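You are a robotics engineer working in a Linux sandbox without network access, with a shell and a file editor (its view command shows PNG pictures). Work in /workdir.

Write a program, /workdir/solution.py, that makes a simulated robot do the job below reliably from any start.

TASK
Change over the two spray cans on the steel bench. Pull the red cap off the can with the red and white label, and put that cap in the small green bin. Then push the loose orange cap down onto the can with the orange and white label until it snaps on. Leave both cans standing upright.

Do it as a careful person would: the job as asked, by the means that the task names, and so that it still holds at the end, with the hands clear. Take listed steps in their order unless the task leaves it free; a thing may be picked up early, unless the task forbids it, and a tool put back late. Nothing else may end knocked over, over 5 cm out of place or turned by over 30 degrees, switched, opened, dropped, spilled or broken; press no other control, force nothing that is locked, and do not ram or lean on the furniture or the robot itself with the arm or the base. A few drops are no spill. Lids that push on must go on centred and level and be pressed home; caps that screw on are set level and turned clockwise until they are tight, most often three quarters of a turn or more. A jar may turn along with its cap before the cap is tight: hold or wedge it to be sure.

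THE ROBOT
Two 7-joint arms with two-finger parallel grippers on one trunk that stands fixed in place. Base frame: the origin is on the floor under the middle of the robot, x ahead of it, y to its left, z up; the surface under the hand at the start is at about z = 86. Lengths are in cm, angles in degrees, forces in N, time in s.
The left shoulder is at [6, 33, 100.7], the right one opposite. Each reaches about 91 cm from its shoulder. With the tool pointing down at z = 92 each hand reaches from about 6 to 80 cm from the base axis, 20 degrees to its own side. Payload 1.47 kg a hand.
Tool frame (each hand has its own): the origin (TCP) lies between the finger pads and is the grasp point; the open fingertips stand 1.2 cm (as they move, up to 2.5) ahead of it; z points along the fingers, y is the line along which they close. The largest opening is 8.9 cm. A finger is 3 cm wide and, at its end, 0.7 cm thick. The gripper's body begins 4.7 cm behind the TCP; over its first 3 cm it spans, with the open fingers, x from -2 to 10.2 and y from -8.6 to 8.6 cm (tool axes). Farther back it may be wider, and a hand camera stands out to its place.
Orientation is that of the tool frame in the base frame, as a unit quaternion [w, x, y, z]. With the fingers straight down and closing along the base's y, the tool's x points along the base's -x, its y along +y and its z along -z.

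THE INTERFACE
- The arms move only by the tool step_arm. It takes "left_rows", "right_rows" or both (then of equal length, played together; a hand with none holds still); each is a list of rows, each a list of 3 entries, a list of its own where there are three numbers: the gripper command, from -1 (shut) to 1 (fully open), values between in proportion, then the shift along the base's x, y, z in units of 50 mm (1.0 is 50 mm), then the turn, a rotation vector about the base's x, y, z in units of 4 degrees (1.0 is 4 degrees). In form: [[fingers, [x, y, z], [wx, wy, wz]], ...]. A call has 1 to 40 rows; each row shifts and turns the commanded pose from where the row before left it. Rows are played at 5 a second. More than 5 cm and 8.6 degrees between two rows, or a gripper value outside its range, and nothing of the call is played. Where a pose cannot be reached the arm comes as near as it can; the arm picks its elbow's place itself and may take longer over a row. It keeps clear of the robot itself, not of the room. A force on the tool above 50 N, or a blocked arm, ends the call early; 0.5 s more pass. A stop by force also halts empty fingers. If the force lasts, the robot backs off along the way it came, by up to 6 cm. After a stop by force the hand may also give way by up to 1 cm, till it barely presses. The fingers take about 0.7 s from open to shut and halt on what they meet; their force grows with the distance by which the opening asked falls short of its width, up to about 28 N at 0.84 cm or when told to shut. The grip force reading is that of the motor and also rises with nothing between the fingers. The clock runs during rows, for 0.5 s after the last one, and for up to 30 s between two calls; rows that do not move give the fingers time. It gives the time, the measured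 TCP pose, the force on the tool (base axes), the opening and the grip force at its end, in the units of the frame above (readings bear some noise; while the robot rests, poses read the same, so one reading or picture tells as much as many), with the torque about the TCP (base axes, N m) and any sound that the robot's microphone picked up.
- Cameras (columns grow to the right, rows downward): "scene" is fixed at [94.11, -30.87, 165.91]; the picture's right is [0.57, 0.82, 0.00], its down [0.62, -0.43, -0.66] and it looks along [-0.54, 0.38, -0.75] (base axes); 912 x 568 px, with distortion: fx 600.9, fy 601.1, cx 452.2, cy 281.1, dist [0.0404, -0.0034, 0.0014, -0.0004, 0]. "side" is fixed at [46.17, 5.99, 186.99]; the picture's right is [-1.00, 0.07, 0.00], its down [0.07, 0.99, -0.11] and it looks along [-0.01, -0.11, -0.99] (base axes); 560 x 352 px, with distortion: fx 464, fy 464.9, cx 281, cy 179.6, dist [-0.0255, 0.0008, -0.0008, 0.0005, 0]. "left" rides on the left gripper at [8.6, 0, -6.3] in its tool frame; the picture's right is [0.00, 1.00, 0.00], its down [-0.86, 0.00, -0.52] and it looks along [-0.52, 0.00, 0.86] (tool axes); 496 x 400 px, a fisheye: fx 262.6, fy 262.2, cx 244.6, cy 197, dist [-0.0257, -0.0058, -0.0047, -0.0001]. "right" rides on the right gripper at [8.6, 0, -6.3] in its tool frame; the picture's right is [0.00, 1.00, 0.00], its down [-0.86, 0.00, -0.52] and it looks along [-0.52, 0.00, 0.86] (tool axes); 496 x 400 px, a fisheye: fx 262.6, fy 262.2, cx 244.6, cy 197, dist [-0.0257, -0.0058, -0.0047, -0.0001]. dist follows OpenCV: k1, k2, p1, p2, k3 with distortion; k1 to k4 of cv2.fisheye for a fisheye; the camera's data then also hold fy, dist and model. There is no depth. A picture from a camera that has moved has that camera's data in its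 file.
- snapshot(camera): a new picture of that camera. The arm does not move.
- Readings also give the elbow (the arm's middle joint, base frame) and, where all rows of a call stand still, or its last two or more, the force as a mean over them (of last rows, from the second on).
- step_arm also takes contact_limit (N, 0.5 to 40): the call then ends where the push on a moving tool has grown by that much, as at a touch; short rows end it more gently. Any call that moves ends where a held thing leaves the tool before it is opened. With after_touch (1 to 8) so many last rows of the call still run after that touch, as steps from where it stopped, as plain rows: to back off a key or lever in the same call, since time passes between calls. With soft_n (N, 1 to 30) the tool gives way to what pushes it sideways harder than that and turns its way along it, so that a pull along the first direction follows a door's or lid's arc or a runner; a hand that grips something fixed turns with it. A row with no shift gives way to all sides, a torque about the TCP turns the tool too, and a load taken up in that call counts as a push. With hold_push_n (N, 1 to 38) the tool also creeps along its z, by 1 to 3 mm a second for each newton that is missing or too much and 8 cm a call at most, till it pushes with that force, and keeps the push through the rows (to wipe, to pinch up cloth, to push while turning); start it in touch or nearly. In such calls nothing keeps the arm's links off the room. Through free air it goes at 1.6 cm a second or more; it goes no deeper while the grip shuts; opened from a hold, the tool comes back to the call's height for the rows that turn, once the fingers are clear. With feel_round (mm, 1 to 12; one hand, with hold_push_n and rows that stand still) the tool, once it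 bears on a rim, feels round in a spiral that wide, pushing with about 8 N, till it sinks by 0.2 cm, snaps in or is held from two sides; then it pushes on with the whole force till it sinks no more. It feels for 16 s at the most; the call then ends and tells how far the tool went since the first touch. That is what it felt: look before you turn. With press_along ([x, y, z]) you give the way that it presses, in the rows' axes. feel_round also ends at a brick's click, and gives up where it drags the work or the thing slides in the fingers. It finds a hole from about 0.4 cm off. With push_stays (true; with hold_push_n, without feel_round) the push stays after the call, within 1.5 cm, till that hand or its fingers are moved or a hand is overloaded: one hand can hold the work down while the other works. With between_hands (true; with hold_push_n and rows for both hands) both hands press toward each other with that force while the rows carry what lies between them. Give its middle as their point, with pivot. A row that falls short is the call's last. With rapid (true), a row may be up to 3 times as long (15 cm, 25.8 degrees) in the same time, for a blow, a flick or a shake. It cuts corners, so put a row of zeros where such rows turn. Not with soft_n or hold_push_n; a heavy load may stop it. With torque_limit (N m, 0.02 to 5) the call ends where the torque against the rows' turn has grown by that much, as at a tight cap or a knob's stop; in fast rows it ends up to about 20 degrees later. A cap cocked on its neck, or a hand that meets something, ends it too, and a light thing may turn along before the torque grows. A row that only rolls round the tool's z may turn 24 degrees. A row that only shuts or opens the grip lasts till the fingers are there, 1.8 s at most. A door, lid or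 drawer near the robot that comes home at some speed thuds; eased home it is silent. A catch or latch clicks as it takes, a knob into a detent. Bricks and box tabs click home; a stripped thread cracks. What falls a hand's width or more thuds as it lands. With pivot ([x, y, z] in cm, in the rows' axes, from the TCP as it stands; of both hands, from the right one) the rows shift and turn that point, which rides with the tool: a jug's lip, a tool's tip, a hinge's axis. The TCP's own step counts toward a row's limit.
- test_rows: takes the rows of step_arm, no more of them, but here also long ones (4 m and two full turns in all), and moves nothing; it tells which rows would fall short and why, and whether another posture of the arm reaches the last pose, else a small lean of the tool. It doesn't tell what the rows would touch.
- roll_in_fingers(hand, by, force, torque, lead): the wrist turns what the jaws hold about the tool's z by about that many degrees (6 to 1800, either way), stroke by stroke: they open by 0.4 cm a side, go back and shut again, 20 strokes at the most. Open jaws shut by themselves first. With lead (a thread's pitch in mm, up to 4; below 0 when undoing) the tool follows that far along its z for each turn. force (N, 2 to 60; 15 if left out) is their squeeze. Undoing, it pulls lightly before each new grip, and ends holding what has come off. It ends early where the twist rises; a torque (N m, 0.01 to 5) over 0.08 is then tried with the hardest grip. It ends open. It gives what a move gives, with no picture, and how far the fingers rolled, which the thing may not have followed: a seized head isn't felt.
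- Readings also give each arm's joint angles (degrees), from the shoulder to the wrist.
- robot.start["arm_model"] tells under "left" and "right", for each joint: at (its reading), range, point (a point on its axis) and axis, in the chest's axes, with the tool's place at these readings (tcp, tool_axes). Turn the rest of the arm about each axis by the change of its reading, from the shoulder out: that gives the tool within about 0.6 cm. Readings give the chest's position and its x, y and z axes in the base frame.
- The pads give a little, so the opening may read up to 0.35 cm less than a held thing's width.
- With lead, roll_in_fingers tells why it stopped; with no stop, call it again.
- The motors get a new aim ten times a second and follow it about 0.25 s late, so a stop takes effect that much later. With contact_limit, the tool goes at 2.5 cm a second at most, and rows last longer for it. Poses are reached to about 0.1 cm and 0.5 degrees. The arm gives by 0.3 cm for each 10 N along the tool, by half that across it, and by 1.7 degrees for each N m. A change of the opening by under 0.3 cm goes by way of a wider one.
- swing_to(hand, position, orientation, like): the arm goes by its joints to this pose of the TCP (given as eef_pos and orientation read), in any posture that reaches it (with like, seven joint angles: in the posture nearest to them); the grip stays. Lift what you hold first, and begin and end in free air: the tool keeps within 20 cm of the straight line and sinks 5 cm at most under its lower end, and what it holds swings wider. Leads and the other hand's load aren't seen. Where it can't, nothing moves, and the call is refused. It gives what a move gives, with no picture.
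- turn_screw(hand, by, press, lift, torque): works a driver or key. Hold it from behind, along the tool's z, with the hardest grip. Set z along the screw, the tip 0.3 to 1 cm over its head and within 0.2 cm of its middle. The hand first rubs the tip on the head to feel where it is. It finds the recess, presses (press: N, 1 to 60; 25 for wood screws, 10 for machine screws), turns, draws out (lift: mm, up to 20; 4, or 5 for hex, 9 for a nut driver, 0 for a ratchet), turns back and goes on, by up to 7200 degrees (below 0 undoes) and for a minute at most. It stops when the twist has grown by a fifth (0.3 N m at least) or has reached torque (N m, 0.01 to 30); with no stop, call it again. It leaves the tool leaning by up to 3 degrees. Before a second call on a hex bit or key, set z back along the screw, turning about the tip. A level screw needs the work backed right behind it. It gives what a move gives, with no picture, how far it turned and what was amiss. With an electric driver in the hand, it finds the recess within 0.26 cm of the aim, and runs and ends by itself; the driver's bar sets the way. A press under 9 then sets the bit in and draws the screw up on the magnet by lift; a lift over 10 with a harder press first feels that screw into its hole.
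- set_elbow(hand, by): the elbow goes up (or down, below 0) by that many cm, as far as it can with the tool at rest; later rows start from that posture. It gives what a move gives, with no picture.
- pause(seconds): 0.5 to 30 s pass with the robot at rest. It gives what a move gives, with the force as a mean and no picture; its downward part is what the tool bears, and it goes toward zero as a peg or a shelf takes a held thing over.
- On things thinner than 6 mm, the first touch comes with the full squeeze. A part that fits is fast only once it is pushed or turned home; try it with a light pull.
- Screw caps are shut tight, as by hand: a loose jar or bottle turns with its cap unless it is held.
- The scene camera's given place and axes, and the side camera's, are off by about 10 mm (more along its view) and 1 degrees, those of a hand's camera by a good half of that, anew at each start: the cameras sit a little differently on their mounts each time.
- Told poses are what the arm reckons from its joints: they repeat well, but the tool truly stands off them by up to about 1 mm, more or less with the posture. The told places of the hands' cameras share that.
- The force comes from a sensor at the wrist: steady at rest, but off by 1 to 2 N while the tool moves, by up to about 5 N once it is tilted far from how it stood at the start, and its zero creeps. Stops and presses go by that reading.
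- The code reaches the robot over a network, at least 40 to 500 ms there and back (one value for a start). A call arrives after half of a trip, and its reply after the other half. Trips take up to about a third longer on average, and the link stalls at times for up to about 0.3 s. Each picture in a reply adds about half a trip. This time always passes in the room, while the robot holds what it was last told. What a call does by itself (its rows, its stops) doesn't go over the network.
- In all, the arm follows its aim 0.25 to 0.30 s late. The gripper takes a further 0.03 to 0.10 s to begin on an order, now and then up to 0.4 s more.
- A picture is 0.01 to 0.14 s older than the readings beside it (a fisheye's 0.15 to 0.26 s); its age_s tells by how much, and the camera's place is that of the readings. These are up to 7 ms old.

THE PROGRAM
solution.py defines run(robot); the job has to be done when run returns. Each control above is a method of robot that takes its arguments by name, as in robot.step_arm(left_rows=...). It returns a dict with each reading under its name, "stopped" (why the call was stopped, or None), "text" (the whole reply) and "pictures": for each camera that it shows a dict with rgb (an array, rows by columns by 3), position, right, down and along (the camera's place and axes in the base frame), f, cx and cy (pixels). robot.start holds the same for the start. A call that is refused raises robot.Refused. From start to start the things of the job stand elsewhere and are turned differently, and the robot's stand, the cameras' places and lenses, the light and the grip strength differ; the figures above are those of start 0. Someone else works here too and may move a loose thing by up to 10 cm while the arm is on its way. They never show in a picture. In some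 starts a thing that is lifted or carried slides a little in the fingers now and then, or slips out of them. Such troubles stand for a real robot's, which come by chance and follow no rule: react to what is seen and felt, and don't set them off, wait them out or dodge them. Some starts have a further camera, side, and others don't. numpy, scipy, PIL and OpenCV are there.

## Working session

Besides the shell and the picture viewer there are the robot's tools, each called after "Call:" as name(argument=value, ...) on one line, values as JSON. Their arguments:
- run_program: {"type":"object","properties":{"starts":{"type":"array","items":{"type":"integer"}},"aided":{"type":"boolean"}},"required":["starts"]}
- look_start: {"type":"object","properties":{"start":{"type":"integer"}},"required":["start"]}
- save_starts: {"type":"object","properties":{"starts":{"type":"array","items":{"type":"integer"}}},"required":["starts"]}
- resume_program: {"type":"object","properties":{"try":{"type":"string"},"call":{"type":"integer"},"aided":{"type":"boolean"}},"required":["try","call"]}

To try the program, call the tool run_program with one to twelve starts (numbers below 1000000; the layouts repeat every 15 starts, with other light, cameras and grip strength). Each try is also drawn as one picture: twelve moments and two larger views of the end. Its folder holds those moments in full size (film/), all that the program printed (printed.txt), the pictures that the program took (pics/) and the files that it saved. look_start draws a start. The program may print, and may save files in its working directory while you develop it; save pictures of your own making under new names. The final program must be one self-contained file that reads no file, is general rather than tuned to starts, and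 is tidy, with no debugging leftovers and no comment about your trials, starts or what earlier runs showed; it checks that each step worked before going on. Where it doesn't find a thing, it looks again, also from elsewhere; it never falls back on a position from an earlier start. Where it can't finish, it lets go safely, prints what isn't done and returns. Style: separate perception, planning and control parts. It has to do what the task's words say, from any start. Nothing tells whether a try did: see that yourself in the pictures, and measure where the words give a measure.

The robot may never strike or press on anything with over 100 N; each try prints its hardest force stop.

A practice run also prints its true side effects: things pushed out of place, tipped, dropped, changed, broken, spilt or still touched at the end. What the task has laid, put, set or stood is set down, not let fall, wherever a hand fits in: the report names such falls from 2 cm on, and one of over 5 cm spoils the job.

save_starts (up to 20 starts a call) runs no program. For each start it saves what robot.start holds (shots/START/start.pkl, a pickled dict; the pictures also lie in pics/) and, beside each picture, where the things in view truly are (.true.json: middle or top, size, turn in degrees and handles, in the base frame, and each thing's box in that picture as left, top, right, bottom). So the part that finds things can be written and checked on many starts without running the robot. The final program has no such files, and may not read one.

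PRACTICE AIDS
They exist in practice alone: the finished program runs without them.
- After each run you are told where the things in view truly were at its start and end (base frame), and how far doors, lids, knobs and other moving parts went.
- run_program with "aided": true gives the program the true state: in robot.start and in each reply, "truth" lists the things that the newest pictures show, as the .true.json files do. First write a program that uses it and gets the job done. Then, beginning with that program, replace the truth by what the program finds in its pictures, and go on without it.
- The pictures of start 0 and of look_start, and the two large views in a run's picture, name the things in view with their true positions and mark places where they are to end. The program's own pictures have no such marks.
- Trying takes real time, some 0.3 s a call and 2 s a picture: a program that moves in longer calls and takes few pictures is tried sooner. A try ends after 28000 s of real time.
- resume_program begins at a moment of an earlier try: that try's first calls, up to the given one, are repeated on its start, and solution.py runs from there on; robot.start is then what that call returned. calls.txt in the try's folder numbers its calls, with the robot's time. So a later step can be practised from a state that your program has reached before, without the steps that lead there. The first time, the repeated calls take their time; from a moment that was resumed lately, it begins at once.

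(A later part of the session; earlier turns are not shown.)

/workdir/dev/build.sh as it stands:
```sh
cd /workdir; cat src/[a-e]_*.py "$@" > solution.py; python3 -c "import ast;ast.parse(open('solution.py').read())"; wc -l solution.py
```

Call:
run_program(starts=[2215,3023,4001,4102,4203,4304,4405,4506,4607,4708,4809,4910])

```text
start 2215: the program ran to its end; ended at 153 s after 131 calls; force stops 0; side effects: none; picture: runs/017_start2215/film.png
truly, at the start (base frame, cm): penetrating oil can middle [68.9, 10.9, 94.1], turned -145.0 degrees; lid middle [68.9, 10.9, 101.3], turned -145.0 degrees; small green bin middle [91.3, 4.7, 89.0], turned 173.0 degrees; brake cleaner can middle [68.6, -10.2, 94.1], turned -13.0 degrees; lid middle [42.0, 0.0, 88.3], turned -90.0 degrees
truly, at the end (base frame, cm): penetrating oil can middle [69.1, 10.8, 94.1], turned -146.0 degrees; lid middle [88.7, 5.0, 88.8], turned -110.0 degrees; small green bin middle [91.3, 4.7, 89.0], turned 173.0 degrees; brake cleaner can middle [68.7, -10.1, 94.1], turned -13.0 degrees; steel cross member middle [65.0, -36.5, 87.9], turned -89.0 degrees; lid middle [68.7, -10.1, 101.3], turned -153.0 degrees; part sensor plunger middle [74.2, -60.0, 90.5], slid to -0.0 (shut 0.0, open 0.6); red jig clamp arm middle [81.1, -64.5, 99.4], turned to 88.0 degrees (shut -3.0, open 91.0); steel cross member middle [86.1, 31.0, 87.9], turned -2.0 degrees; steel cross member middle [87.0, -37.0, 87.9], turned -92.0 degrees
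truly, parts that move: part sensor plunger slides from 0 (shut) to 6 (open) mm: -0 at the start, -0 to -0 on the way, -0 at the end; red jig clamp arm turns from -3 (shut) to 91 (open) degrees: 88 at the start, 88 to 88 on the way, 88 at the end
Done.

start 3023: the program ran to its end; ended at 151 s after 121 calls; force stops 0; side effects: none; picture: runs/017_start3023/film.png
truly, at the start (base frame, cm): penetrating oil can middle [51.7, 2.0, 94.1], turned -122.0 degrees; lid middle [51.7, 2.0, 101.3], turned -122.0 degrees; small green bin middle [68.1, 0.0, 89.0], turned -3.0 degrees; brake cleaner can middle [51.7, -15.7, 94.1], turned 101.0 degrees; lid middle [37.0, -5.0, 88.3], turned -90.0 degrees
truly, at the end (base frame, cm): penetrating oil can middle [51.8, 2.0, 94.1], turned -122.0 degrees; lid middle [63.9, 0.3, 88.8], turned -102.0 degrees; small green bin middle [68.1, 0.0, 89.0], turned -3.0 degrees; brake cleaner can middle [51.5, -15.6, 94.1], turned 101.0 degrees; lid middle [51.5, -15.6, 101.3], turned -116.0 degrees; steel cross member middle [60.0, -41.5, 87.9], turned -89.0 degrees; steel cross member middle [67.0, 26.0, 87.9], turned -2.0 degrees; steel cross member middle [82.0, -42.0, 87.9], turned -92.0 degrees; part sensor plunger middle [69.2, -65.0, 90.5], slid to -0.0 (shut 0.0, open 0.6); red jig clamp arm middle [76.0, -69.5, 99.4], turned to 88.0 degrees (shut -3.0, open 91.0)
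truly, parts that move: part sensor plunger slides from 0 (shut) to 6 (open) mm: -0 at the start, -0 to -0 on the way, -0 at the end; red jig clamp arm turns from -3 (shut) to 91 (open) degrees: 88 at the start, 88 to 88 on the way, 88 at the end
the right 19 (right hand): the held thing left the tool; t
Done.

start 4001: the program ran to its end; ended at 193 s after 137 calls; force stops 0; side effects: none; picture: runs/017_start4001/film.png
truly, at the start (base frame, cm): penetrating oil can middle [56.7, 6.2, 94.1], turned 139.0 degrees; lid middle [56.7, 6.2, 101.3], turned 139.0 degrees; small green bin middle [78.3, -7.5, 89.0], turned 47.0 degrees; brake cleaner can middle [48.7, -18.9, 94.1], turned -5.0 degrees; lid middle [32.0, -10.0, 88.3], turned -90.0 degrees; steel cross member middle [59.9, 21.0, 87.9], turned -2.0 degrees
truly, at the end (base frame, cm): penetrating oil can middle [56.6, 6.1, 94.1], turned 140.0 degrees; lid middle [79.2, -8.3, 88.8], turned 39.0 degrees; small green bin middle [78.3, -7.5, 89.0], turned 47.0 degrees; brake cleaner can middle [48.7, -18.8, 94.1], turned -5.0 degrees; lid middle [48.7, -18.8, 101.3], turned -66.0 degrees; steel cross member middle [55.0, -46.5, 87.9], turned -89.0 degrees; steel cross member middle [59.9, 21.0, 87.9], turned -2.0 degrees; steel cross member middle [77.0, -47.0, 87.9], turned -92.0 degrees; part sensor plunger middle [64.2, -70.0, 90.5], slid to -0.0 (shut 0.0, open 0.6); red jig clamp arm middle [71.0, -74.5, 99.4], turned to 88.0 degrees (shut -3.0, open 91.0)
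truly, parts that move: part sensor plunger slides from 0 (shut) to 6 (open) mm: -0 at the start, -0 to -0 on the way, -0 at the end; red jig clamp arm turns from -3 (shut) to 91 (open) degrees: 88 at the start, 88 to 88 on the way, 88 at the end
Done.

start 4102: the program ran to its end; ended at 237 s after 163 calls; force stops 0; side effects: none; picture: runs/017_start4102/film.png
truly, at the start (base frame, cm): penetrating oil can middle [50.0, 12.0, 94.1], turned -90.0 degrees; lid middle [50.0, 12.0, 101.3], turned -90.0 degrees; small green bin middle [70.8, -3.7, 89.0], turned 172.0 degrees; brake cleaner can middle [50.0, -10.0, 94.1], turned -90.0 degrees; lid middle [42.0, 0.0, 88.3], turned -90.0 degrees
truly, at the end (base frame, cm): penetrating oil can middle [50.0, 12.0, 94.1], turned -90.0 degrees; lid middle [70.8, -3.7, 88.8], turned -98.0 degrees; small green bin middle [70.8, -3.7, 89.0], turned 172.0 degrees; brake cleaner can middle [50.0, -10.0, 94.1], turned -90.0 degrees; steel cross member middle [65.0, -36.5, 87.9], turned -89.0 degrees; lid middle [50.0, -10.0, 101.3], turned -145.0 degrees; steel cross member middle [70.0, 31.0, 87.9], turned -2.0 degrees; part sensor plunger middle [74.2, -60.0, 90.5], slid to -0.0 (shut 0.0, open 0.6); red jig clamp arm middle [81.1, -64.5, 99.4], turned to 88.0 degrees (shut -3.0, open 91.0); steel cross member middle [87.0, -37.0, 87.9], turned -92.0 degrees
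truly, parts that move: part sensor plunger slides from 0 (shut) to 6 (open) mm: -0 at the start, -0 to -0 on the way, -0 at the end; red jig clamp arm turns from -3 (shut) to 91 (open) degrees: 88 at the start, 88 to 88 on the way, 88 at the end
the right 11 (right hand): the held thing left the tool; t
Done.

start 4203: the program ran to its end; ended at 185 s after 131 calls; force stops 0; side effects: none; picture: runs/017_start4203/film.png
truly, at the start (base frame, cm): penetrating oil can middle [45.7, 17.0, 94.1], turned -90.0 degrees; lid middle [45.7, 17.0, 101.3], turned -90.0 degrees; small green bin middle [67.4, 8.6, 89.0], turned 139.0 degrees; brake cleaner can middle [45.7, -5.0, 94.1], turned -90.0 degrees; lid middle [42.0, 5.0, 88.3], turned -90.0 degrees; steel cross member middle [65.0, -31.5, 87.9], turned -89.0 degrees
truly, at the end (base frame, cm): penetrating oil can middle [45.6, 17.0, 94.1], turned -90.0 degrees; lid middle [67.5, 8.7, 88.8], turned -142.0 degrees; small green bin middle [67.4, 8.6, 89.0], turned 139.0 degrees; brake cleaner can middle [45.8, -5.1, 94.1], turned -90.0 degrees; steel cross member middle [65.7, 36.0, 87.9], turned -2.0 degrees; steel cross member middle [65.0, -31.5, 87.9], turned -89.0 degrees; lid middle [45.8, -5.1, 101.3], turned -99.0 degrees; part sensor plunger middle [74.2, -55.0, 90.5], slid to -0.0 (shut 0.0, open 0.6); red jig clamp arm middle [81.1, -59.5, 99.4], turned to 88.0 degrees (shut -3.0, open 91.0); part sensor plunger middle [62.8, -70.0, 90.5], slid to -0.0 (shut 0.0, open 0.6); steel cross member middle [87.0, -32.0, 87.9], turned -92.0 degrees
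truly, parts that move: part sensor plunger slides from 0 (shut) to 6 (open) mm: -0 at the start, -0 to -0 on the way, -0 at the end; red jig clamp arm turns from -3 (shut) to 91 (open) degrees: 88 at the start, 88 to 88 on the way, 88 at the end
Done.

start 4304: the program ran to its end; ended at 179 s after 156 calls; force stops 0; side effects: none; picture: runs/017_start4304/film.png
truly, at the start (base frame, cm): penetrating oil can middle [58.9, 6.5, 94.1], turned 50.0 degrees; lid middle [58.9, 6.5, 101.3], turned 50.0 degrees; small green bin middle [75.5, 7.9, 89.0], turned 102.0 degrees; brake cleaner can middle [58.9, -14.5, 94.1], turned 118.0 degrees; lid middle [42.0, 0.0, 88.3], turned -90.0 degrees; steel cross member middle [60.1, 31.0, 87.9], turned -2.0 degrees
truly, at the end (base frame, cm): penetrating oil can middle [59.0, 6.5, 94.1], turned 50.0 degrees; lid middle [75.7, 7.8, 88.8], turned 131.0 degrees; small green bin middle [75.5, 7.9, 89.0], turned 102.0 degrees; brake cleaner can middle [58.8, -14.6, 94.1], turned 118.0 degrees; lid middle [58.8, -14.6, 101.3], turned -111.0 degrees; steel cross member middle [65.0, -36.5, 87.9], turned -89.0 degrees; steel cross member middle [60.1, 31.0, 87.9], turned -2.0 degrees; part sensor plunger middle [74.2, -60.0, 90.5], slid to -0.0 (shut 0.0, open 0.6); red jig clamp arm middle [81.1, -64.5, 99.4], turned to 88.0 degrees (shut -3.0, open 91.0); steel cross member middle [87.0, -37.0, 87.9], turned -92.0 degrees
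truly, parts that move: part sensor plunger slides from 0 (shut) to 6 (open) mm: -0 at the start, -0 to -0 on the way, -0 at the end; red jig clamp arm turns from -3 (shut) to 91 (open) degrees: 88 at the start, 88 to 88 on the way, 88 at the end
the right 8 (right hand): the held thing left the tool; th
Done.

start 4405: the program ran to its end; ended at 184 s after 131 calls; force stops 0; side effects: none; picture: runs/017_start4405/film.png
truly, at the start (base frame, cm): penetrating oil can middle [68.9, 10.9, 94.1], turned -145.0 degrees; lid middle [68.9, 10.9, 101.3], turned -145.0 degrees; small green bin middle [91.3, 4.7, 89.0], turned 173.0 degrees; brake cleaner can middle [68.6, -10.2, 94.1], turned -13.0 degrees; lid middle [42.0, 0.0, 88.3], turned -90.0 degrees
truly, at the end (base frame, cm): penetrating oil can middle [69.0, 10.9, 94.1], turned -146.0 degrees; lid middle [88.6, 4.5, 88.8], turned -104.0 degrees; small green bin middle [91.3, 4.7, 89.0], turned 173.0 degrees; brake cleaner can middle [68.6, -10.2, 94.1], turned -14.0 degrees; steel cross member middle [65.0, -36.5, 87.9], turned -89.0 degrees; lid middle [68.6, -10.2, 101.3], turned -153.0 degrees; part sensor plunger middle [74.2, -60.0, 90.5], slid to -0.0 (shut 0.0, open 0.6); red jig clamp arm middle [81.1, -64.5, 99.4], turned to 88.0 degrees (shut -3.0, open 91.0); steel cross member middle [86.1, 31.0, 87.9], turned -2.0 degrees; steel cross member middle [87.0, -37.0, 87.9], turned -92.0 degrees
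truly, parts that move: part sensor plunger slides from 0 (shut) to 6 (open) mm: -0 at the start, -0 to -0 on the way, -0 at the end; red jig clamp arm turns from -3 (shut) to 91 (open) degrees: 88 at the start, 88 to 88 on the way, 88 at the end
Done.

start 4506: the program ran to its end; ended at 191 s after 131 calls; force stops 0; side effects: none; picture: runs/017_start4506/film.png
truly, at the start (base frame, cm): penetrating oil can middle [59.7, 8.4, 94.1], turned 72.0 degrees; lid middle [59.7, 8.4, 101.3], turned 72.0 degrees; small green bin middle [88.9, 2.5, 89.0], turned -26.0 degrees; brake cleaner can middle [57.5, -4.7, 94.1], turned 39.0 degrees; lid middle [42.0, 5.0, 88.3], turned -90.0 degrees; steel cross member middle [65.0, -31.5, 87.9], turned -89.0 degrees
truly, at the end (base frame, cm): penetrating oil can middle [59.8, 8.4, 94.1], turned 73.0 degrees; lid middle [87.9, 1.8, 88.8], turned 18.0 degrees; small green bin middle [88.9, 2.5, 89.0], turned -26.0 degrees; brake cleaner can middle [57.5, -4.7, 94.1], turned 39.0 degrees; steel cross member middle [65.0, -31.5, 87.9], turned -89.0 degrees; lid middle [57.5, -4.7, 101.3], turned -110.0 degrees; part sensor plunger middle [74.2, -55.0, 90.5], slid to -0.0 (shut 0.0, open 0.6); red jig clamp arm middle [81.1, -59.5, 99.4], turned to 88.0 degrees (shut -3.0, open 91.0); steel cross member middle [82.5, 36.0, 87.9], turned -2.0 degrees; part sensor plunger middle [62.8, -70.0, 90.5], slid to -0.0 (shut 0.0, open 0.6); steel cross member middle [87.0, -32.0, 87.9], turned -92.0 degrees
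truly, parts that move: part sensor plunger slides from 0 (shut) to 6 (open) mm: -0 at the start, -0 to -0 on the way, -0 at the end; red jig clamp arm turns from -3 (shut) to 91 (open) degrees: 88 at the start, 88 to 88 on the way, 88 at the end
Done.

start 4607: the program ran to its end; ended at 153 s after 131 calls; force stops 0; side effects: none; picture: runs/017_start4607/film.png
truly, at the start (base frame, cm): penetrating oil can middle [47.4, 12.0, 94.1], turned -90.0 degrees; lid middle [47.4, 12.0, 101.3], turned -90.0 degrees; small green bin middle [72.3, 9.8, 89.0], turned 156.0 degrees; brake cleaner can middle [47.4, -10.0, 94.1], turned -90.0 degrees; lid middle [42.0, 0.0, 88.3], turned -90.0 degrees
truly, at the end (base frame, cm): penetrating oil can middle [47.4, 12.0, 94.1], turned -90.0 degrees; lid middle [72.3, 9.8, 88.8], turned -120.0 degrees; small green bin middle [72.3, 9.8, 89.0], turned 156.0 degrees; brake cleaner can middle [47.4, -9.9, 94.1], turned -90.0 degrees; lid middle [47.4, -9.9, 101.3], turned -93.0 degrees; steel cross member middle [67.4, 31.0, 87.9], turned -2.0 degrees; steel cross member middle [65.0, -36.5, 87.9], turned -88.0 degrees; part sensor plunger middle [74.2, -60.0, 90.5], slid to -0.0 (shut 0.0, open 0.6)
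truly, parts that move: part sensor plunger slides from 0 (shut) to 6 (open) mm: -0 at the start, -0 to -0 on the way, -0 at the end; red jig clamp arm turns from -3 (shut) to 91 (open) degrees: 88 at the start, 88 to 88 on the way, 88 at the end
Done.

start 4708: the program ran to its end; ended at 295 s after 222 calls; force stops 0; side effects: none; picture: runs/017_start4708/film.png
truly, at the start (base frame, cm): penetrating oil can middle [72.2, 21.7, 94.1], turned 77.0 degrees; lid middle [72.2, 21.7, 101.3], turned 77.0 degrees; small green bin middle [90.6, -3.7, 89.0], turned -95.0 degrees; brake cleaner can middle [72.5, 3.0, 94.1], turned 41.0 degrees; lid middle [47.0, 5.0, 88.3], turned -90.0 degrees
truly, at the end (base frame, cm): penetrating oil can middle [72.4, 21.7, 94.1], turned 78.0 degrees; lid middle [91.0, -5.0, 89.8], turned 96.0 degrees; small green bin middle [90.6, -3.7, 89.0], turned -95.0 degrees; brake cleaner can middle [72.4, 3.0, 94.1], turned 41.0 degrees; steel cross member middle [70.0, -31.5, 87.9], turned -89.0 degrees; part sensor plunger middle [79.2, -55.0, 90.5], slid to -0.0 (shut 0.0, open 0.6)
truly, parts that move: part sensor plunger slides from 0 (shut) to 6 (open) mm: -0 at the start, -0 to -0 on the way, -0 at the end; red jig clamp arm turns from -3 (shut) to 91 (open) degrees: 88 at the start, 88 to 88 on the way, 88 at the end
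the right 22 (right hand): the held thing left the tool; t
the red cap had to be slid free.
Done.

start 4809: the program ran to its end; ended at 168 s after 135 calls; force stops 0; side effects: none; picture: runs/017_start4809/film.png
truly, at the start (base frame, cm): penetrating oil can middle [37.0, 17.0, 94.1], turned -90.0 degrees; lid middle [37.0, 17.0, 101.3], turned -90.0 degrees; small green bin middle [63.0, 7.1, 89.0], turned -30.0 degrees; brake cleaner can middle [56.1, -8.5, 94.1], turned 89.0 degrees; lid middle [42.0, 5.0, 88.3], turned -90.0 degrees; steel cross member middle [57.0, 36.0, 87.9], turned -2.0 degrees
truly, at the end (base frame, cm): penetrating oil can middle [36.9, 17.0, 94.1], turned -90.0 degrees; lid middle [62.9, 6.9, 88.8], turned -130.0 degrees; small green bin middle [63.0, 7.1, 89.0], turned -30.0 degrees; brake cleaner can middle [56.1, -8.5, 94.1], turned 89.0 degrees; steel cross member middle [57.0, 36.0, 87.9], turned -2.0 degrees; lid middle [56.1, -8.5, 101.3], turned -118.0 degrees; steel cross member middle [65.0, -31.5, 87.9], turned -89.0 degrees; part sensor plunger middle [74.2, -55.0, 90.5], slid to -0.0 (shut 0.0, open 0.6); red jig clamp arm middle [81.1, -59.5, 99.4], turned to 88.0 degrees (shut -3.0, open 91.0); part sensor plunger middle [62.8, -70.0, 90.5], slid to -0.0 (shut 0.0, open 0.6)
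truly, parts that move: part sensor plunger slides from 0 (shut) to 6 (open) mm: -0 at the start, -0 to -0 on the way, -0 at the end; red jig clamp arm turns from -3 (shut) to 91 (open) degrees: 88 at the start, 88 to 88 on the way, 88 at the end
Done.

start 4910: the program ran to its end; ended at 190 s after 131 calls; force stops 0; side effects: none; picture: runs/017_start4910/film.png
truly, at the start (base frame, cm): penetrating oil can middle [59.3, 11.7, 94.1], turned -40.0 degrees; lid middle [59.3, 11.7, 101.3], turned -40.0 degrees; small green bin middle [89.4, -3.9, 89.0], turned 83.0 degrees; brake cleaner can middle [58.7, -4.8, 94.1], turned 128.0 degrees; lid middle [42.0, 0.0, 88.3], turned -90.0 degrees
truly, at the end (base frame, cm): penetrating oil can middle [59.4, 11.7, 94.1], turned -39.0 degrees; lid middle [90.4, -4.0, 88.8], turned -103.0 degrees; small green bin middle [89.4, -3.9, 89.0], turned 83.0 degrees; brake cleaner can middle [58.6, -4.8, 94.1], turned 128.0 degrees; steel cross member middle [65.0, -36.5, 87.9], turned -88.0 degrees; lid middle [58.6, -4.8, 101.3], turned -103.0 degrees; part sensor plunger middle [74.2, -60.0, 90.5], slid to -0.0 (shut 0.0, open 0.6); red jig clamp arm middle [81.1, -64.5, 99.4], turned to 88.0 degrees (shut -3.0, open 91.0); steel cross member middle [86.1, 31.0, 87.9], turned -2.0 degrees; steel cross member middle [87.0, -37.0, 87.9], turned -92.0 degrees
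truly, parts that move: part sensor plunger slides from 0 (shut) to 6 (open) mm: -0 at the start, -0 to -0 on the way, -0 at the end; red jig clamp arm turns from -3 (shut) to 91 (open) degrees: 88 at the start, 88 to 88 on the way, 88 at the end
Done.
```

View /workdir/runs/017_start4708/film.png

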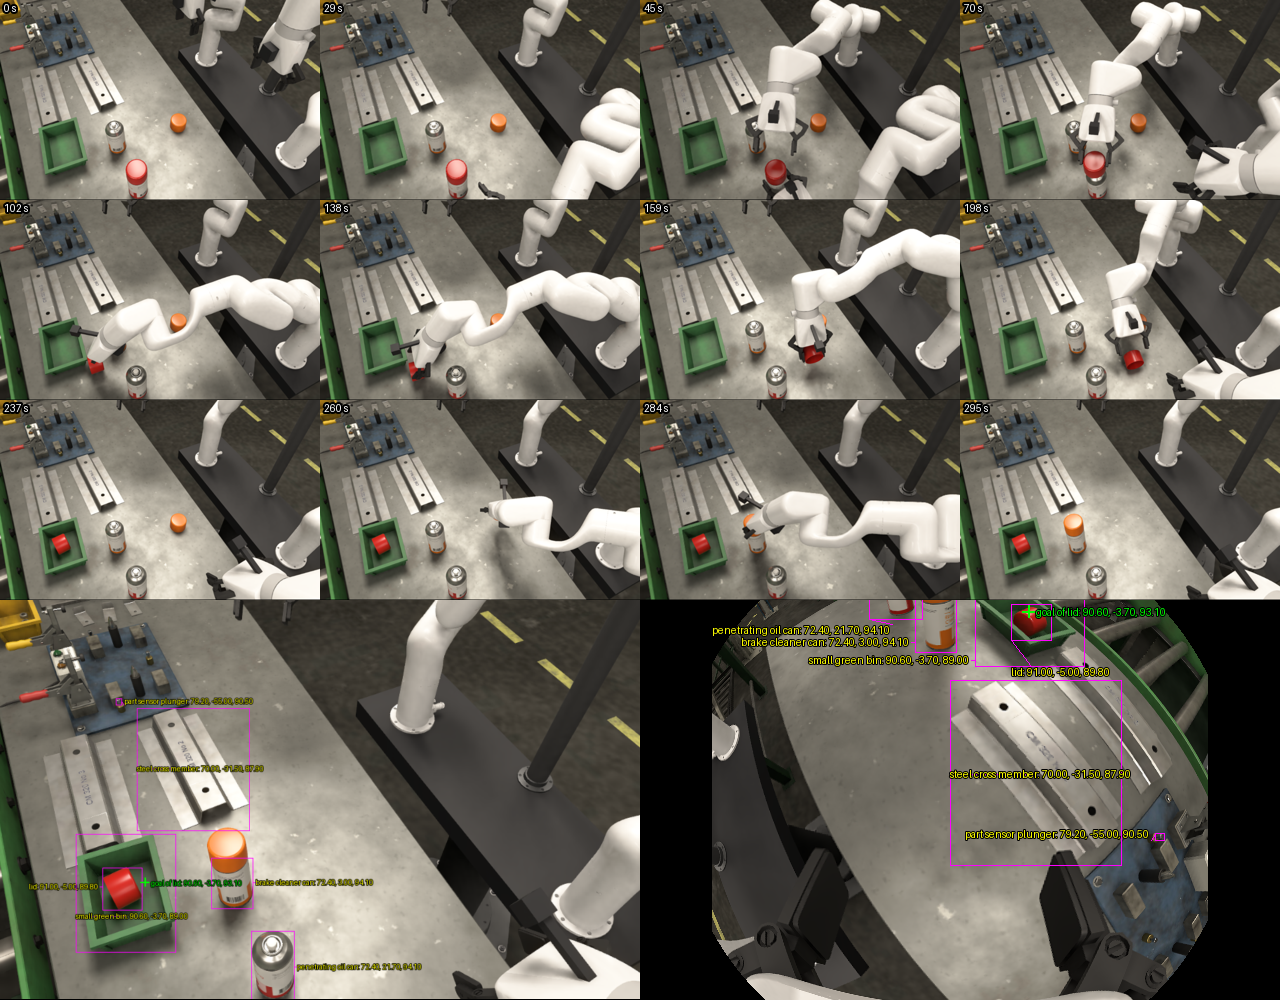

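```bash
cd /workdir && sed 's/| gbin[^|]*//; s/| rcan[^|]*//; s/J \[[^]]*\]//; s/limNone//; s/  */ /g' runs/017_start4708/detail.txt | grep -v ' n3 ' | cut -c1-135 | sed -n '22,120p'
```

```text
 t70.2 l n13 [ 54.1 37. 116. -54.5 -0.2 45.2] F [0.1, -0.4, -0.3] w 8.89 
 LOOK9 0.2s | rcap [ 72.8 21.6 106.6] ax[0. 0.01 1. ] | ocap [47.1 5.1 88.3] | ocan [72.7 3. ]
 t77.8 r n25 [ 86.9 -1.8 104.6 22. 0.3 29.7] F [0.1, -0.2, 0.2] w 0.0 {'stopped': 'stopped in row 22 (right hand): the held thing left 
Trying again: the right hand didn't arrive: stopped in row 22 (right hand): the held thing left the tool; the commanded pose is now the
 t82.6 r n19 [ 54. -37.2 115.8 55.2 0. 45.1] F [-0.2, -0.3, 0.4] w 0.0 
 LOOK10 1.1s | rcap [82.4 7.7 89.4] ax[-0.99 0.11 0.02] | ocap [47.1 5.1 88.3] | ocan [72.6 3.1]
 t101.5 l n18 [ 81.3 8.4 98.7 -40.1 -0.1 60.1] F [-0.1, -0.8, 0.3] w 0.0 
 LOOK11 0.3s | rcap [82.3 7.8 89.4] ax[-0.99 0.1 -0.01] | ocap [47.1 5.2 88.3] | ocan [72.5 3.2]
 t106.0 l n14 lim3.0 [ 81.4 8.6 95.3 -40.1 -0.1 60.2] F [-0.1, -0.1, 1.0] w 0.0 {'stopped': 'stopped in row 14 (left hand): the force o
 t110.5 l n19 lim15.0 [ 77. 10.7 95.1 -40.1 -0.1 60.2] F [-0.3, -0.3, 0.1] w 0.0 
 t113.8 l n13 [ 77. 10.7 98.5 -40.1 -0.1 60.1] F [-0.1, -0.1, 0.0] w 0.0 
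Trying again: the red cap had to be slid free.
 t118.2 l n17 [ 54. 37. 116. -54.9 0.1 45. ] F [0.1, -0.4, 0.1] w 0.0 
 LOOK12 0.3s | rcap [82.7 10.5 89.4] ax[-0.99 0.15 0.01] | ocap [47.1 5.1 88.3] | ocan [72.6 3.1]
 t133.9 l n17 [ 82.6 10.5 100.5 -8.9 0.1 59.9] F [-0.6, 0.1, 0.0] w 8.89 
 LOOK13 0.3s | rcap [82.6 10.5 89.4] ax[-0.99 0.14 -0.01] | ocap [47.1 5.1 88.3] | ocan [72.5 3.1]
 t137.8 l n6 lim6.0 [82.4 10.4 95.3 -8.9 0.1 59.8] F [-0.6, 0.1, 0.3] w 8.89 
 LOOK14 0.2s | rcap [82.6 10.5 89.2] ax[-0.99 0.15 -0.02] | ocap [47. 5.1 88.3] | ocan [72.5 3.1]
 t141.9 l n6 lim6.0 [82.5 10.6 89.4 -8.9 -0.4 60.1] F [-0.5, 0.3, 0.5] w 8.89 
 LOOK15 0.2s | rcap [82.6 10.4 89.2] ax[-0.99 0.15 -0.01] | ocap [47. 5.1 88.3] | ocan [72.4 3.1]
 t146.7 l n8 [82.5 10.5 97.8 -9. -0.2 60.2] F [-0.5, 0.0, 0.2] w 6.51 
 LOOK16 0.2s | rcap [82.7 10.5 97.5] ax[-0.99 0.16 0. ] | ocap [47. 5.1 88.3] | ocan [72.5 3.1]
 t157.7 l n37 [57.7 18.4 95. 80.4 -0.1 60.2] F [-0.4, 0.1, 0.6] w 6.51 
 LOOK17 0.2s | rcap [57.6 18.6 94.8] ax[-0.17 -0.99 -0.01] | ocap [47. 5.1 88.3] | ocan [72.5 3.1]
 t160.9 l n2 [57.5 18.4 95. 79.8 0.4 60.1] F [-0.5, 0.3, 0.3] w 6.51 
 t165.9 l n20 lim4.0 [57.5 18.4 89.3 79.8 0.3 60. ] F [-0.4, 0.1, 1.4] w 6.51 {'stopped': 'stopped in row 20 (left hand): the force on 
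 t170.5 l n6 [57.5 18.4 95.1 79.8 0.3 60. ] F [-0.4, 0.4, 0.7] w 7.72 
 t178.5 l n27 [ 54. 37.1 116. -84.9 -0.1 45.2] F [0.9, -0.6, -0.4] w 8.89 
 LOOK18 0.3s | rcap [56.8 18.6 89.2] ax[-0.18 -0.98 -0.03] | ocap [47. 5. 88.3] | ocan [72.5 3. ]
 t194.0 r n22 [ 56.6 17.4 100.9 79.5 -0.1 29.8] F [-0.3, 0.2, 0.4] w 8.89 
 LOOK19 0.2s | rcap [56.9 18.6 89.1] ax[-0.18 -0.98 -0.02] | ocap [47.1 5.1 88.3] | ocan [72.6 3. ]
 t198.0 r n6 lim6.0 [56.7 17.3 95.4 79.5 -0.1 29.8] F [-0.5, 0.4, 0.5] w 8.89 
 LOOK20 0.3s | rcap [56.9 18.6 89.2] ax[-0.18 -0.98 -0.01] | ocap [47.1 5.1 88.3] | ocan [72.6 3. ]
 t201.9 r n6 lim6.0 [56.6 17.4 89.8 79.5 0. 30.4] F [0.0, 0.1, 0.1] w 8.89 
 LOOK21 0.3s | rcap [56.9 18.6 89.2] ax[-0.18 -0.98 -0.02] | ocap [47.1 5.1 88.3] | ocan [72.6 3. ]
 t206.6 r n8 [56.6 17.4 98.1 79.6 -0. 30.4] F [-0.3, 0.1, 0.1] w 6.55 
 LOOK22 0.2s | rcap [56.9 18.6 97.4] ax[-0.18 -0.98 -0. ] | ocap [47.2 5. 88.3] | ocan [72.6 3. ]
 t217.2 r n35 [89.6 -5.1 97.6 5.2 0.2 30.7] F [-0.2, 0.5, -0.3] w 6.55 
 LOOK23 0.3s | rcap [90.6 -5. 96.9] ax[-1. -0.09 0.01] | ocap [47. 5.1 88.3] | ocan [72.5 3. ]
 t220.4 r n2 [89.3 -5.2 97.5 5.2 0.2 30.9] F [-0.1, 0.2, -0.4] w 6.55 
 t225.1 r n20 lim4.0 [89.3 -5.1 91.5 5.2 -0.1 30.4] F [-0.4, 0.1, -0.4] w 6.55 
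 t229.7 r n6 [89.4 -5.2 97.6 5.2 -0.1 30.5] F [-0.1, 0.0, -0.1] w 7.64 
 t237.0 r n24 [ 48. -37. 116. 54.8 0. 44.8] F [-0.1, 0.1, 0.2] w 8.85 
 LOOK24 0.3s | rcap [91. -4.9 89.8] ax[-1. -0.09 0.02] | ocap [47. 5.1 88.3] | ocan [72.5 3. ]
 LOOK25 0.3s | rcap [90.9 -4.9 89.8] ax[-1. -0.09 0.02] | ocap [47. 5.1 88.3] | ocan [72.5 3. ]
 t247.1 l n21 [ 47.3 5.7 101. -116.4 -0.1 52.2] F [1.4, -0.4, -0.5] w 8.89 
 LOOK26 0.3s | rcap [91. -4.9 89.8] ax[-1. -0.09 0.02] | ocap [47. 5.1 88.3] | ocan [72.5 3. ]
 t251.0 l n6 lim6.0 [ 47.4 5.7 95.5 -116. -0.1 51.8] F [1.4, -0.5, -0.4] w 8.89 
 LOOK27 0.3s | rcap [91. -4.9 89.8] ax[-1. -0.09 0.02] | ocap [47. 5.1 88.3] | ocan [72.5 3. ]
 t255.1 l n6 lim6.0 [ 47.4 5.7 90. -116.2 0.3 52.1] F [1.4, -0.8, -0.4] w 8.89 
 LOOK28 0.3s | rcap [91. -4.9 89.8] ax[-1. -0.09 0.02] | ocap [47. 5.1 88.3] | ocan [72.5 3. ]
 t259.9 l n8 [ 47.4 5.7 98.3 -116.2 0.3 52.1] F [1.3, -0.6, -0.8] w 6.55 
 LOOK29 0.3s | rcap [91. -4.9 89.8] ax[-1. -0.09 0.02] | ocap [47.1 5.1 96.5] ax[0.02 0.01 1. ] | ocan [72.5 3. ]
 t268.0 l n24 [ 72.2 3.7 108.6 -60.5 0.1 52.4] F [0.2, -0.1, 0.2] w 6.55 
 LOOK30 0.3s | rcap [91. -4.9 89.8] ax[-1. -0.09 0.02] | ocap [ 72.6 3. 106.8] ax[-0.03 0.01 1. ] | ocan [72.5 3. ]
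 t271.4 l n2 [ 72.1 3.7 108.7 -59.8 -0.2 54.4] F [0.5, -0.4, 0.1] w 6.55 
 t277.6 l n22 lim6.0 [ 72.1 3.6 103.2 -59.8 -0.1 54. ] F [0.7, -0.6, 1.4] w 6.55 {'stopped': 'stopped in row 22 (left hand): the force 
 t282.9 l n21 lim14.0 [ 72.1 3.7 103. -59.7 0.1 53.3] F [0.5, -0.7, 1.0] w 6.55 {'stopped': 'stopped in row 17 (left hand): the force o
 t287.5 l n6 [ 72.1 3.7 108.6 -59.7 0. 54.2] F [0.3, -0.5, 0.1] w 7.68 
 t293.4 l n17 [ 54. 43. 122. -85.2 -0.2 45. ] F [1.1, -0.6, -0.2] w 8.89 
 LOOK31 0.3s | rcap [91. -4.9 89.8] ax[-1. -0.09 0.02] | ocap [ 72.5 3. 101.2] ax[-0. 0.01 1. ] | ocan [72.4 3. ]
 LOOK32 0.3s | rcap [91. -4.9 89.8] ax[-1. -0.09 0.02] | ocap [ 72.5 3. 101.2] ax[-0. 0.01 1. ] | ocan [72.5 3. ]
Done.
```

```bash
cd /workdir/dev && cat fake.py allfake.sh; for r in ../runs/017_*; do echo -n "$(basename $r):$(ls $r/pics/000_*.png | wc -l) "; done
```

```text
"""Kinematic stand-in for the robot, with true places instead of pictures: tests planning and job logic."""
from common import *
from scipy.spatial.transform import Rotation as R
import copy
class Fake:
    class Refused(Exception): pass
    def __init__(s,st,T):
        s.start=st; s.T=dict(T); s.arms={h:S.Arm(st,h) for h in S.HANDS}; s.r={k:v for k,v in st.items() if k!='pictures'}
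        s.held={}; s.t=0; s.calls=0; s.looks=0; s.minease=99
    def pose(s,h): return S.tool_pose(s.r[h+'_eef_pos'],s.r[h+'_orientation'])
    def snapshot(s,camera): return {'pictures':{camera:None}}
    def set_elbow(s,**k): return s.r
    def test_rows(s,**k): return {'text':'ok'}
    def step_arm(s,contact_limit=None,**k):
        (key,rows),=k.items(); h=key[:-5]; s.r=dict(s.r); s.r['stopped']=None; s.r.pop('heard',None); s.calls+=1
        assert 1<=len(rows)<=40
        for g,d,w in rows:
            assert np.linalg.norm(d)<=1 and np.linalg.norm(w)*4<=8.6,(d,w)
            s.t+=.2
            p=np.array(s.r[h+'_eef_pos'])+5*np.array(d); q=R.from_rotvec(np.radians(4*np.array(w)))*R.from_quat(np.roll(s.r[h+'_orientation'],-1))
            if h in s.held and contact_limit and d[2]<0:
                c=s.held[h].at(S.tool_pose(p,np.roll(q.as_quat(),1))); rest=S.resting_height(np.degrees(np.arccos(np.clip(c.axis[2],-1,1))))
                floor=86+rest+(0.5 if s.T['green bin'].contains(c.place) else 0)
                oncan=S.length((c.place-s.T['orange can'].place)[:2])<1
                if oncan: floor=101.3
                if c.place[2]<floor:
                    s.r['stopped']='contact'
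                    if oncan and contact_limit>10: s.r['heard']='snap'
                    break
            s.r[h+'_eef_pos']=p; s.r[h+'_orientation']=np.roll(q.as_quat(),1)
            J,e=s.arms[h].follow(np.array(s.r[h+'_joint angles']),s.pose(h)[None,None]); (e[0,0]<3) and print('   LOW EASE',h,s.pose(h),np.round(s.r[h+'_joint angles']),J[0,0].round(),e); s.r[h+'_joint angles']=J[0,0]; s.minease=min(s.minease,e[0,0])
            if g<0:
                s.r[h+'_grip_width']=6.55
                if h not in s.held:
                    for n in('red cap','orange cap'):
                        if S.length(s.T[n].place-p)<2: s.held[h]=S.Load.taken(h,s.pose(h),s.T[n])
            else: s.r[h+'_grip_width']=(g+1)*4.45; L=s.held.pop(h,None); L and L.cap.colour=='red' and s.T['red cap'].place.__setitem__(2,88.8)
            if h in s.held: s.T[s.held[h].cap.name]=s.held[h].at(s.pose(h))
        return s.r
def simulate(st,T,verbose=True):
    f=Fake(st,T)
    def locate(self,*a): f.looks+=1; return dict(f.T)
    S.Perception.locate=locate
    def travel(self,plans):
        t0=time.time(); plan=S.Job._travel(self,plans)
        if verbose and len(plan.stations)>1:
            pl=self.planner(plan.hand); path,_=S.sample_path(plan.stations[None],1,5); J,e=pl.arm.follow(pl.stance.joints,path); b=pl.arm.balls(J,pl.tool)
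            print(f'   {time.time()-t0:.1f}s',plan.hand,plan.stations[-1].round(1),'gaps',pl.gaps(b).min(1)[0].round(1),'ease',e.min().round(),'J6',J[0,-1,5].round())
        return plan
    if not hasattr(S.Job,'_travel'): S.Job._travel=S.Job.travel
    S.Job.travel=travel
    t0=time.time(); S.run(f); print(f'   cpu {time.time()-t0:.0f} robot {f.t:.0f} calls {f.calls} looks {f.looks} ease {f.minease:.0f}')
if __name__=='__main__':
    for i in map(int,sys.argv[1:]):
        print('layout',i); simulate(*load(i))
(python3 fake.py 0 1 2 3 4 5 6 7 > f0.txt 2>&1 & sleep 2; python3 fake.py 8 9 10 11 12 13 14 > f1.txt 2>&1; wait); cat f0.txt f1.txt
017_start2215:4 017_start3023:4 017_start4001:4 017_start4102:4 017_start4203:4 017_start4304:4 017_start4405:4 017_start4506:4 017_start4607:4 017_start4708:4 017_start4809:4 017_start4910:4 
```

```bash
cd /workdir && for r in runs/0* shots/*; do [ -e $r/pics/000_scene.png ] && echo "$(ls $r/pics/000_*.png | xargs -n1 basename | tr '\n' ' ')"; done | sort | uniq -c; cat dev/regress.py; cat dev/fuzz1.py | head -50
```

```text
    109 000_left.png 000_right.png 000_scene.png 000_side.png 
from common import *
for run in sys.argv[1:]:
    tk=takes(run); P=S.Perception(); o=''; t0=time.time()
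    for k,t in enumerate(tk[:30]):
        f=P.locate(t['pictures'],t['balls'],t['expected'],t['held']); g=t['found']
        for n in S.NAMES:
            s=n[0]+n[-3:]
            if (n in f)!=(n in g): o+=f' {k}{s}'+('+' if n in f else '-')
            elif n in f:
                d=np.linalg.norm(f[n].place-g[n].place); a=np.degrees(np.arccos(np.clip(f[n].axis@g[n].axis,-1,1)))
                inbin=n=='red cap' and 'green bin' in f and f['green bin'].contains(f[n].place) and f['green bin'].contains(g[n].place)
                if (d>0.35 or a>4) and not inbin: o+=f' {k}{s}:{d:.1f}/{a:.0f}'
    print(run,f'{time.time()-t0:.0f}s',o,flush=True)
from common import *
from dataclasses import replace
from collections import Counter
rng=np.random.default_rng(int(sys.argv[1]))
def sample_cap(T,kind,rng):
    obs=[T[n] for n in('red can','orange can','green bin')]
    while True:
        a=rng.uniform(0,360); axis=S.ring(1,0,[a])[0] if kind=='side' else S.UP*(1 if kind=='up' else -1)
        p=T['orange can'].place+S.ring(rng.uniform(6,22),3.3 if kind=='side' else 2.3,[rng.uniform(0,360)])[0]
        c=S.Thing('cap','orange',p,S.frame_about(axis),kind!='side')
        g=min(o.distance(S.CAP_HULL@c.axes.T+p).min() for o in obs)
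        if 0<g<0.5 and not obs[2].contains(p): return c
def variants(cap,banks,pitches,end=False):
    point=cap.place+(0.8*cap.axis*cap.axis[2] if not end else 3.4*S.UP)
    P=np.array([[*point,S.bearing(cap.axis)+h,b,p] for h in S.HEADINGS for b in banks for p in pitches]); ax=S.tool_axes(P)
    back=np.array([0 if end else max(S.PITCHES.get(p,1.2),abs(b)/25) for b,p in P[:,4:]])
    P=S.shifted(P,-ax[...,2]*back[:,None]); d=np.abs(ax[...,1]@cap.axis)
    return S.from_above(P[d>0.99 if end else d<0.15],(11,5.5))
if __name__=='__main__':
  C=Counter()
  for i in range(15):
    st,T=load(i); sts=stances(st); things=[T[n] for n in('red can','orange can','green bin')]
    for h in S.HANDS:
        a,c,J=S.Planner(h,S.World({h:sts[h]},things,[],None)).rate(*S.lookouts(sts[h].arm,0)); sts[h]=S.Stance(sts[h].arm,a[0,0],J[0],8.9)
    for kind in('side','side','side','up','up'):
        cap=sample_cap(T,kind,rng); W=S.World(sts,things,[],None); C[kind,'n']+=1
        def ok(A,op): return any(len(S.Planner(h,W,op).rate(A,np.zeros(len(A)))[0]) for h in S.HANDS)
        PP=list(S.PITCHES); P2=PP+[128,140]
        r={'base':ok(variants(cap,[0],PP),8.9)}
        r['bank']=r['base'] or ok(variants(cap,[0,-12,12,-25,25],P2),8.9)
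        r['narrow']=r['bank'] or ok(variants(cap,[0,-12,12,-25,25],P2),7.7)
        r['end']=r['bank'] or (kind=='side' and ok(variants(cap,[0],P2,True),6.5))
        r['both']=r['end'] or r['narrow']
        tip=np.array([[*(cap.place+S.UP*(3.3 if kind=='side' else 2.3)),h,b,p] for h in S.HEADINGS for b in(0,20,-20) for p in (90,75,60,45,105,120)]); tip=S.shifted(tip,-2.6*S.tool_axes(tip)[...,2])
        r['top']=ok(S.from_above(tip,(5.5,)),0)
        for k,v in r.items(): C[kind,k]+=v
        if not r['both']: print(i,kind,cap.place,cap.axis,[t.distance(cap.place).round(1) for t in things],r['top'])
  print(dict(C))
```

```bash
cd /workdir && cat > dev/noside.py <<'E'


_with_side = run
def run(robot):
    robot.start["pictures"].pop("side", None)
    _with_side(robot)
E
bash dev/build.sh dev/noside.py dev/wrap.py
```

```text
1687 solution.py
```

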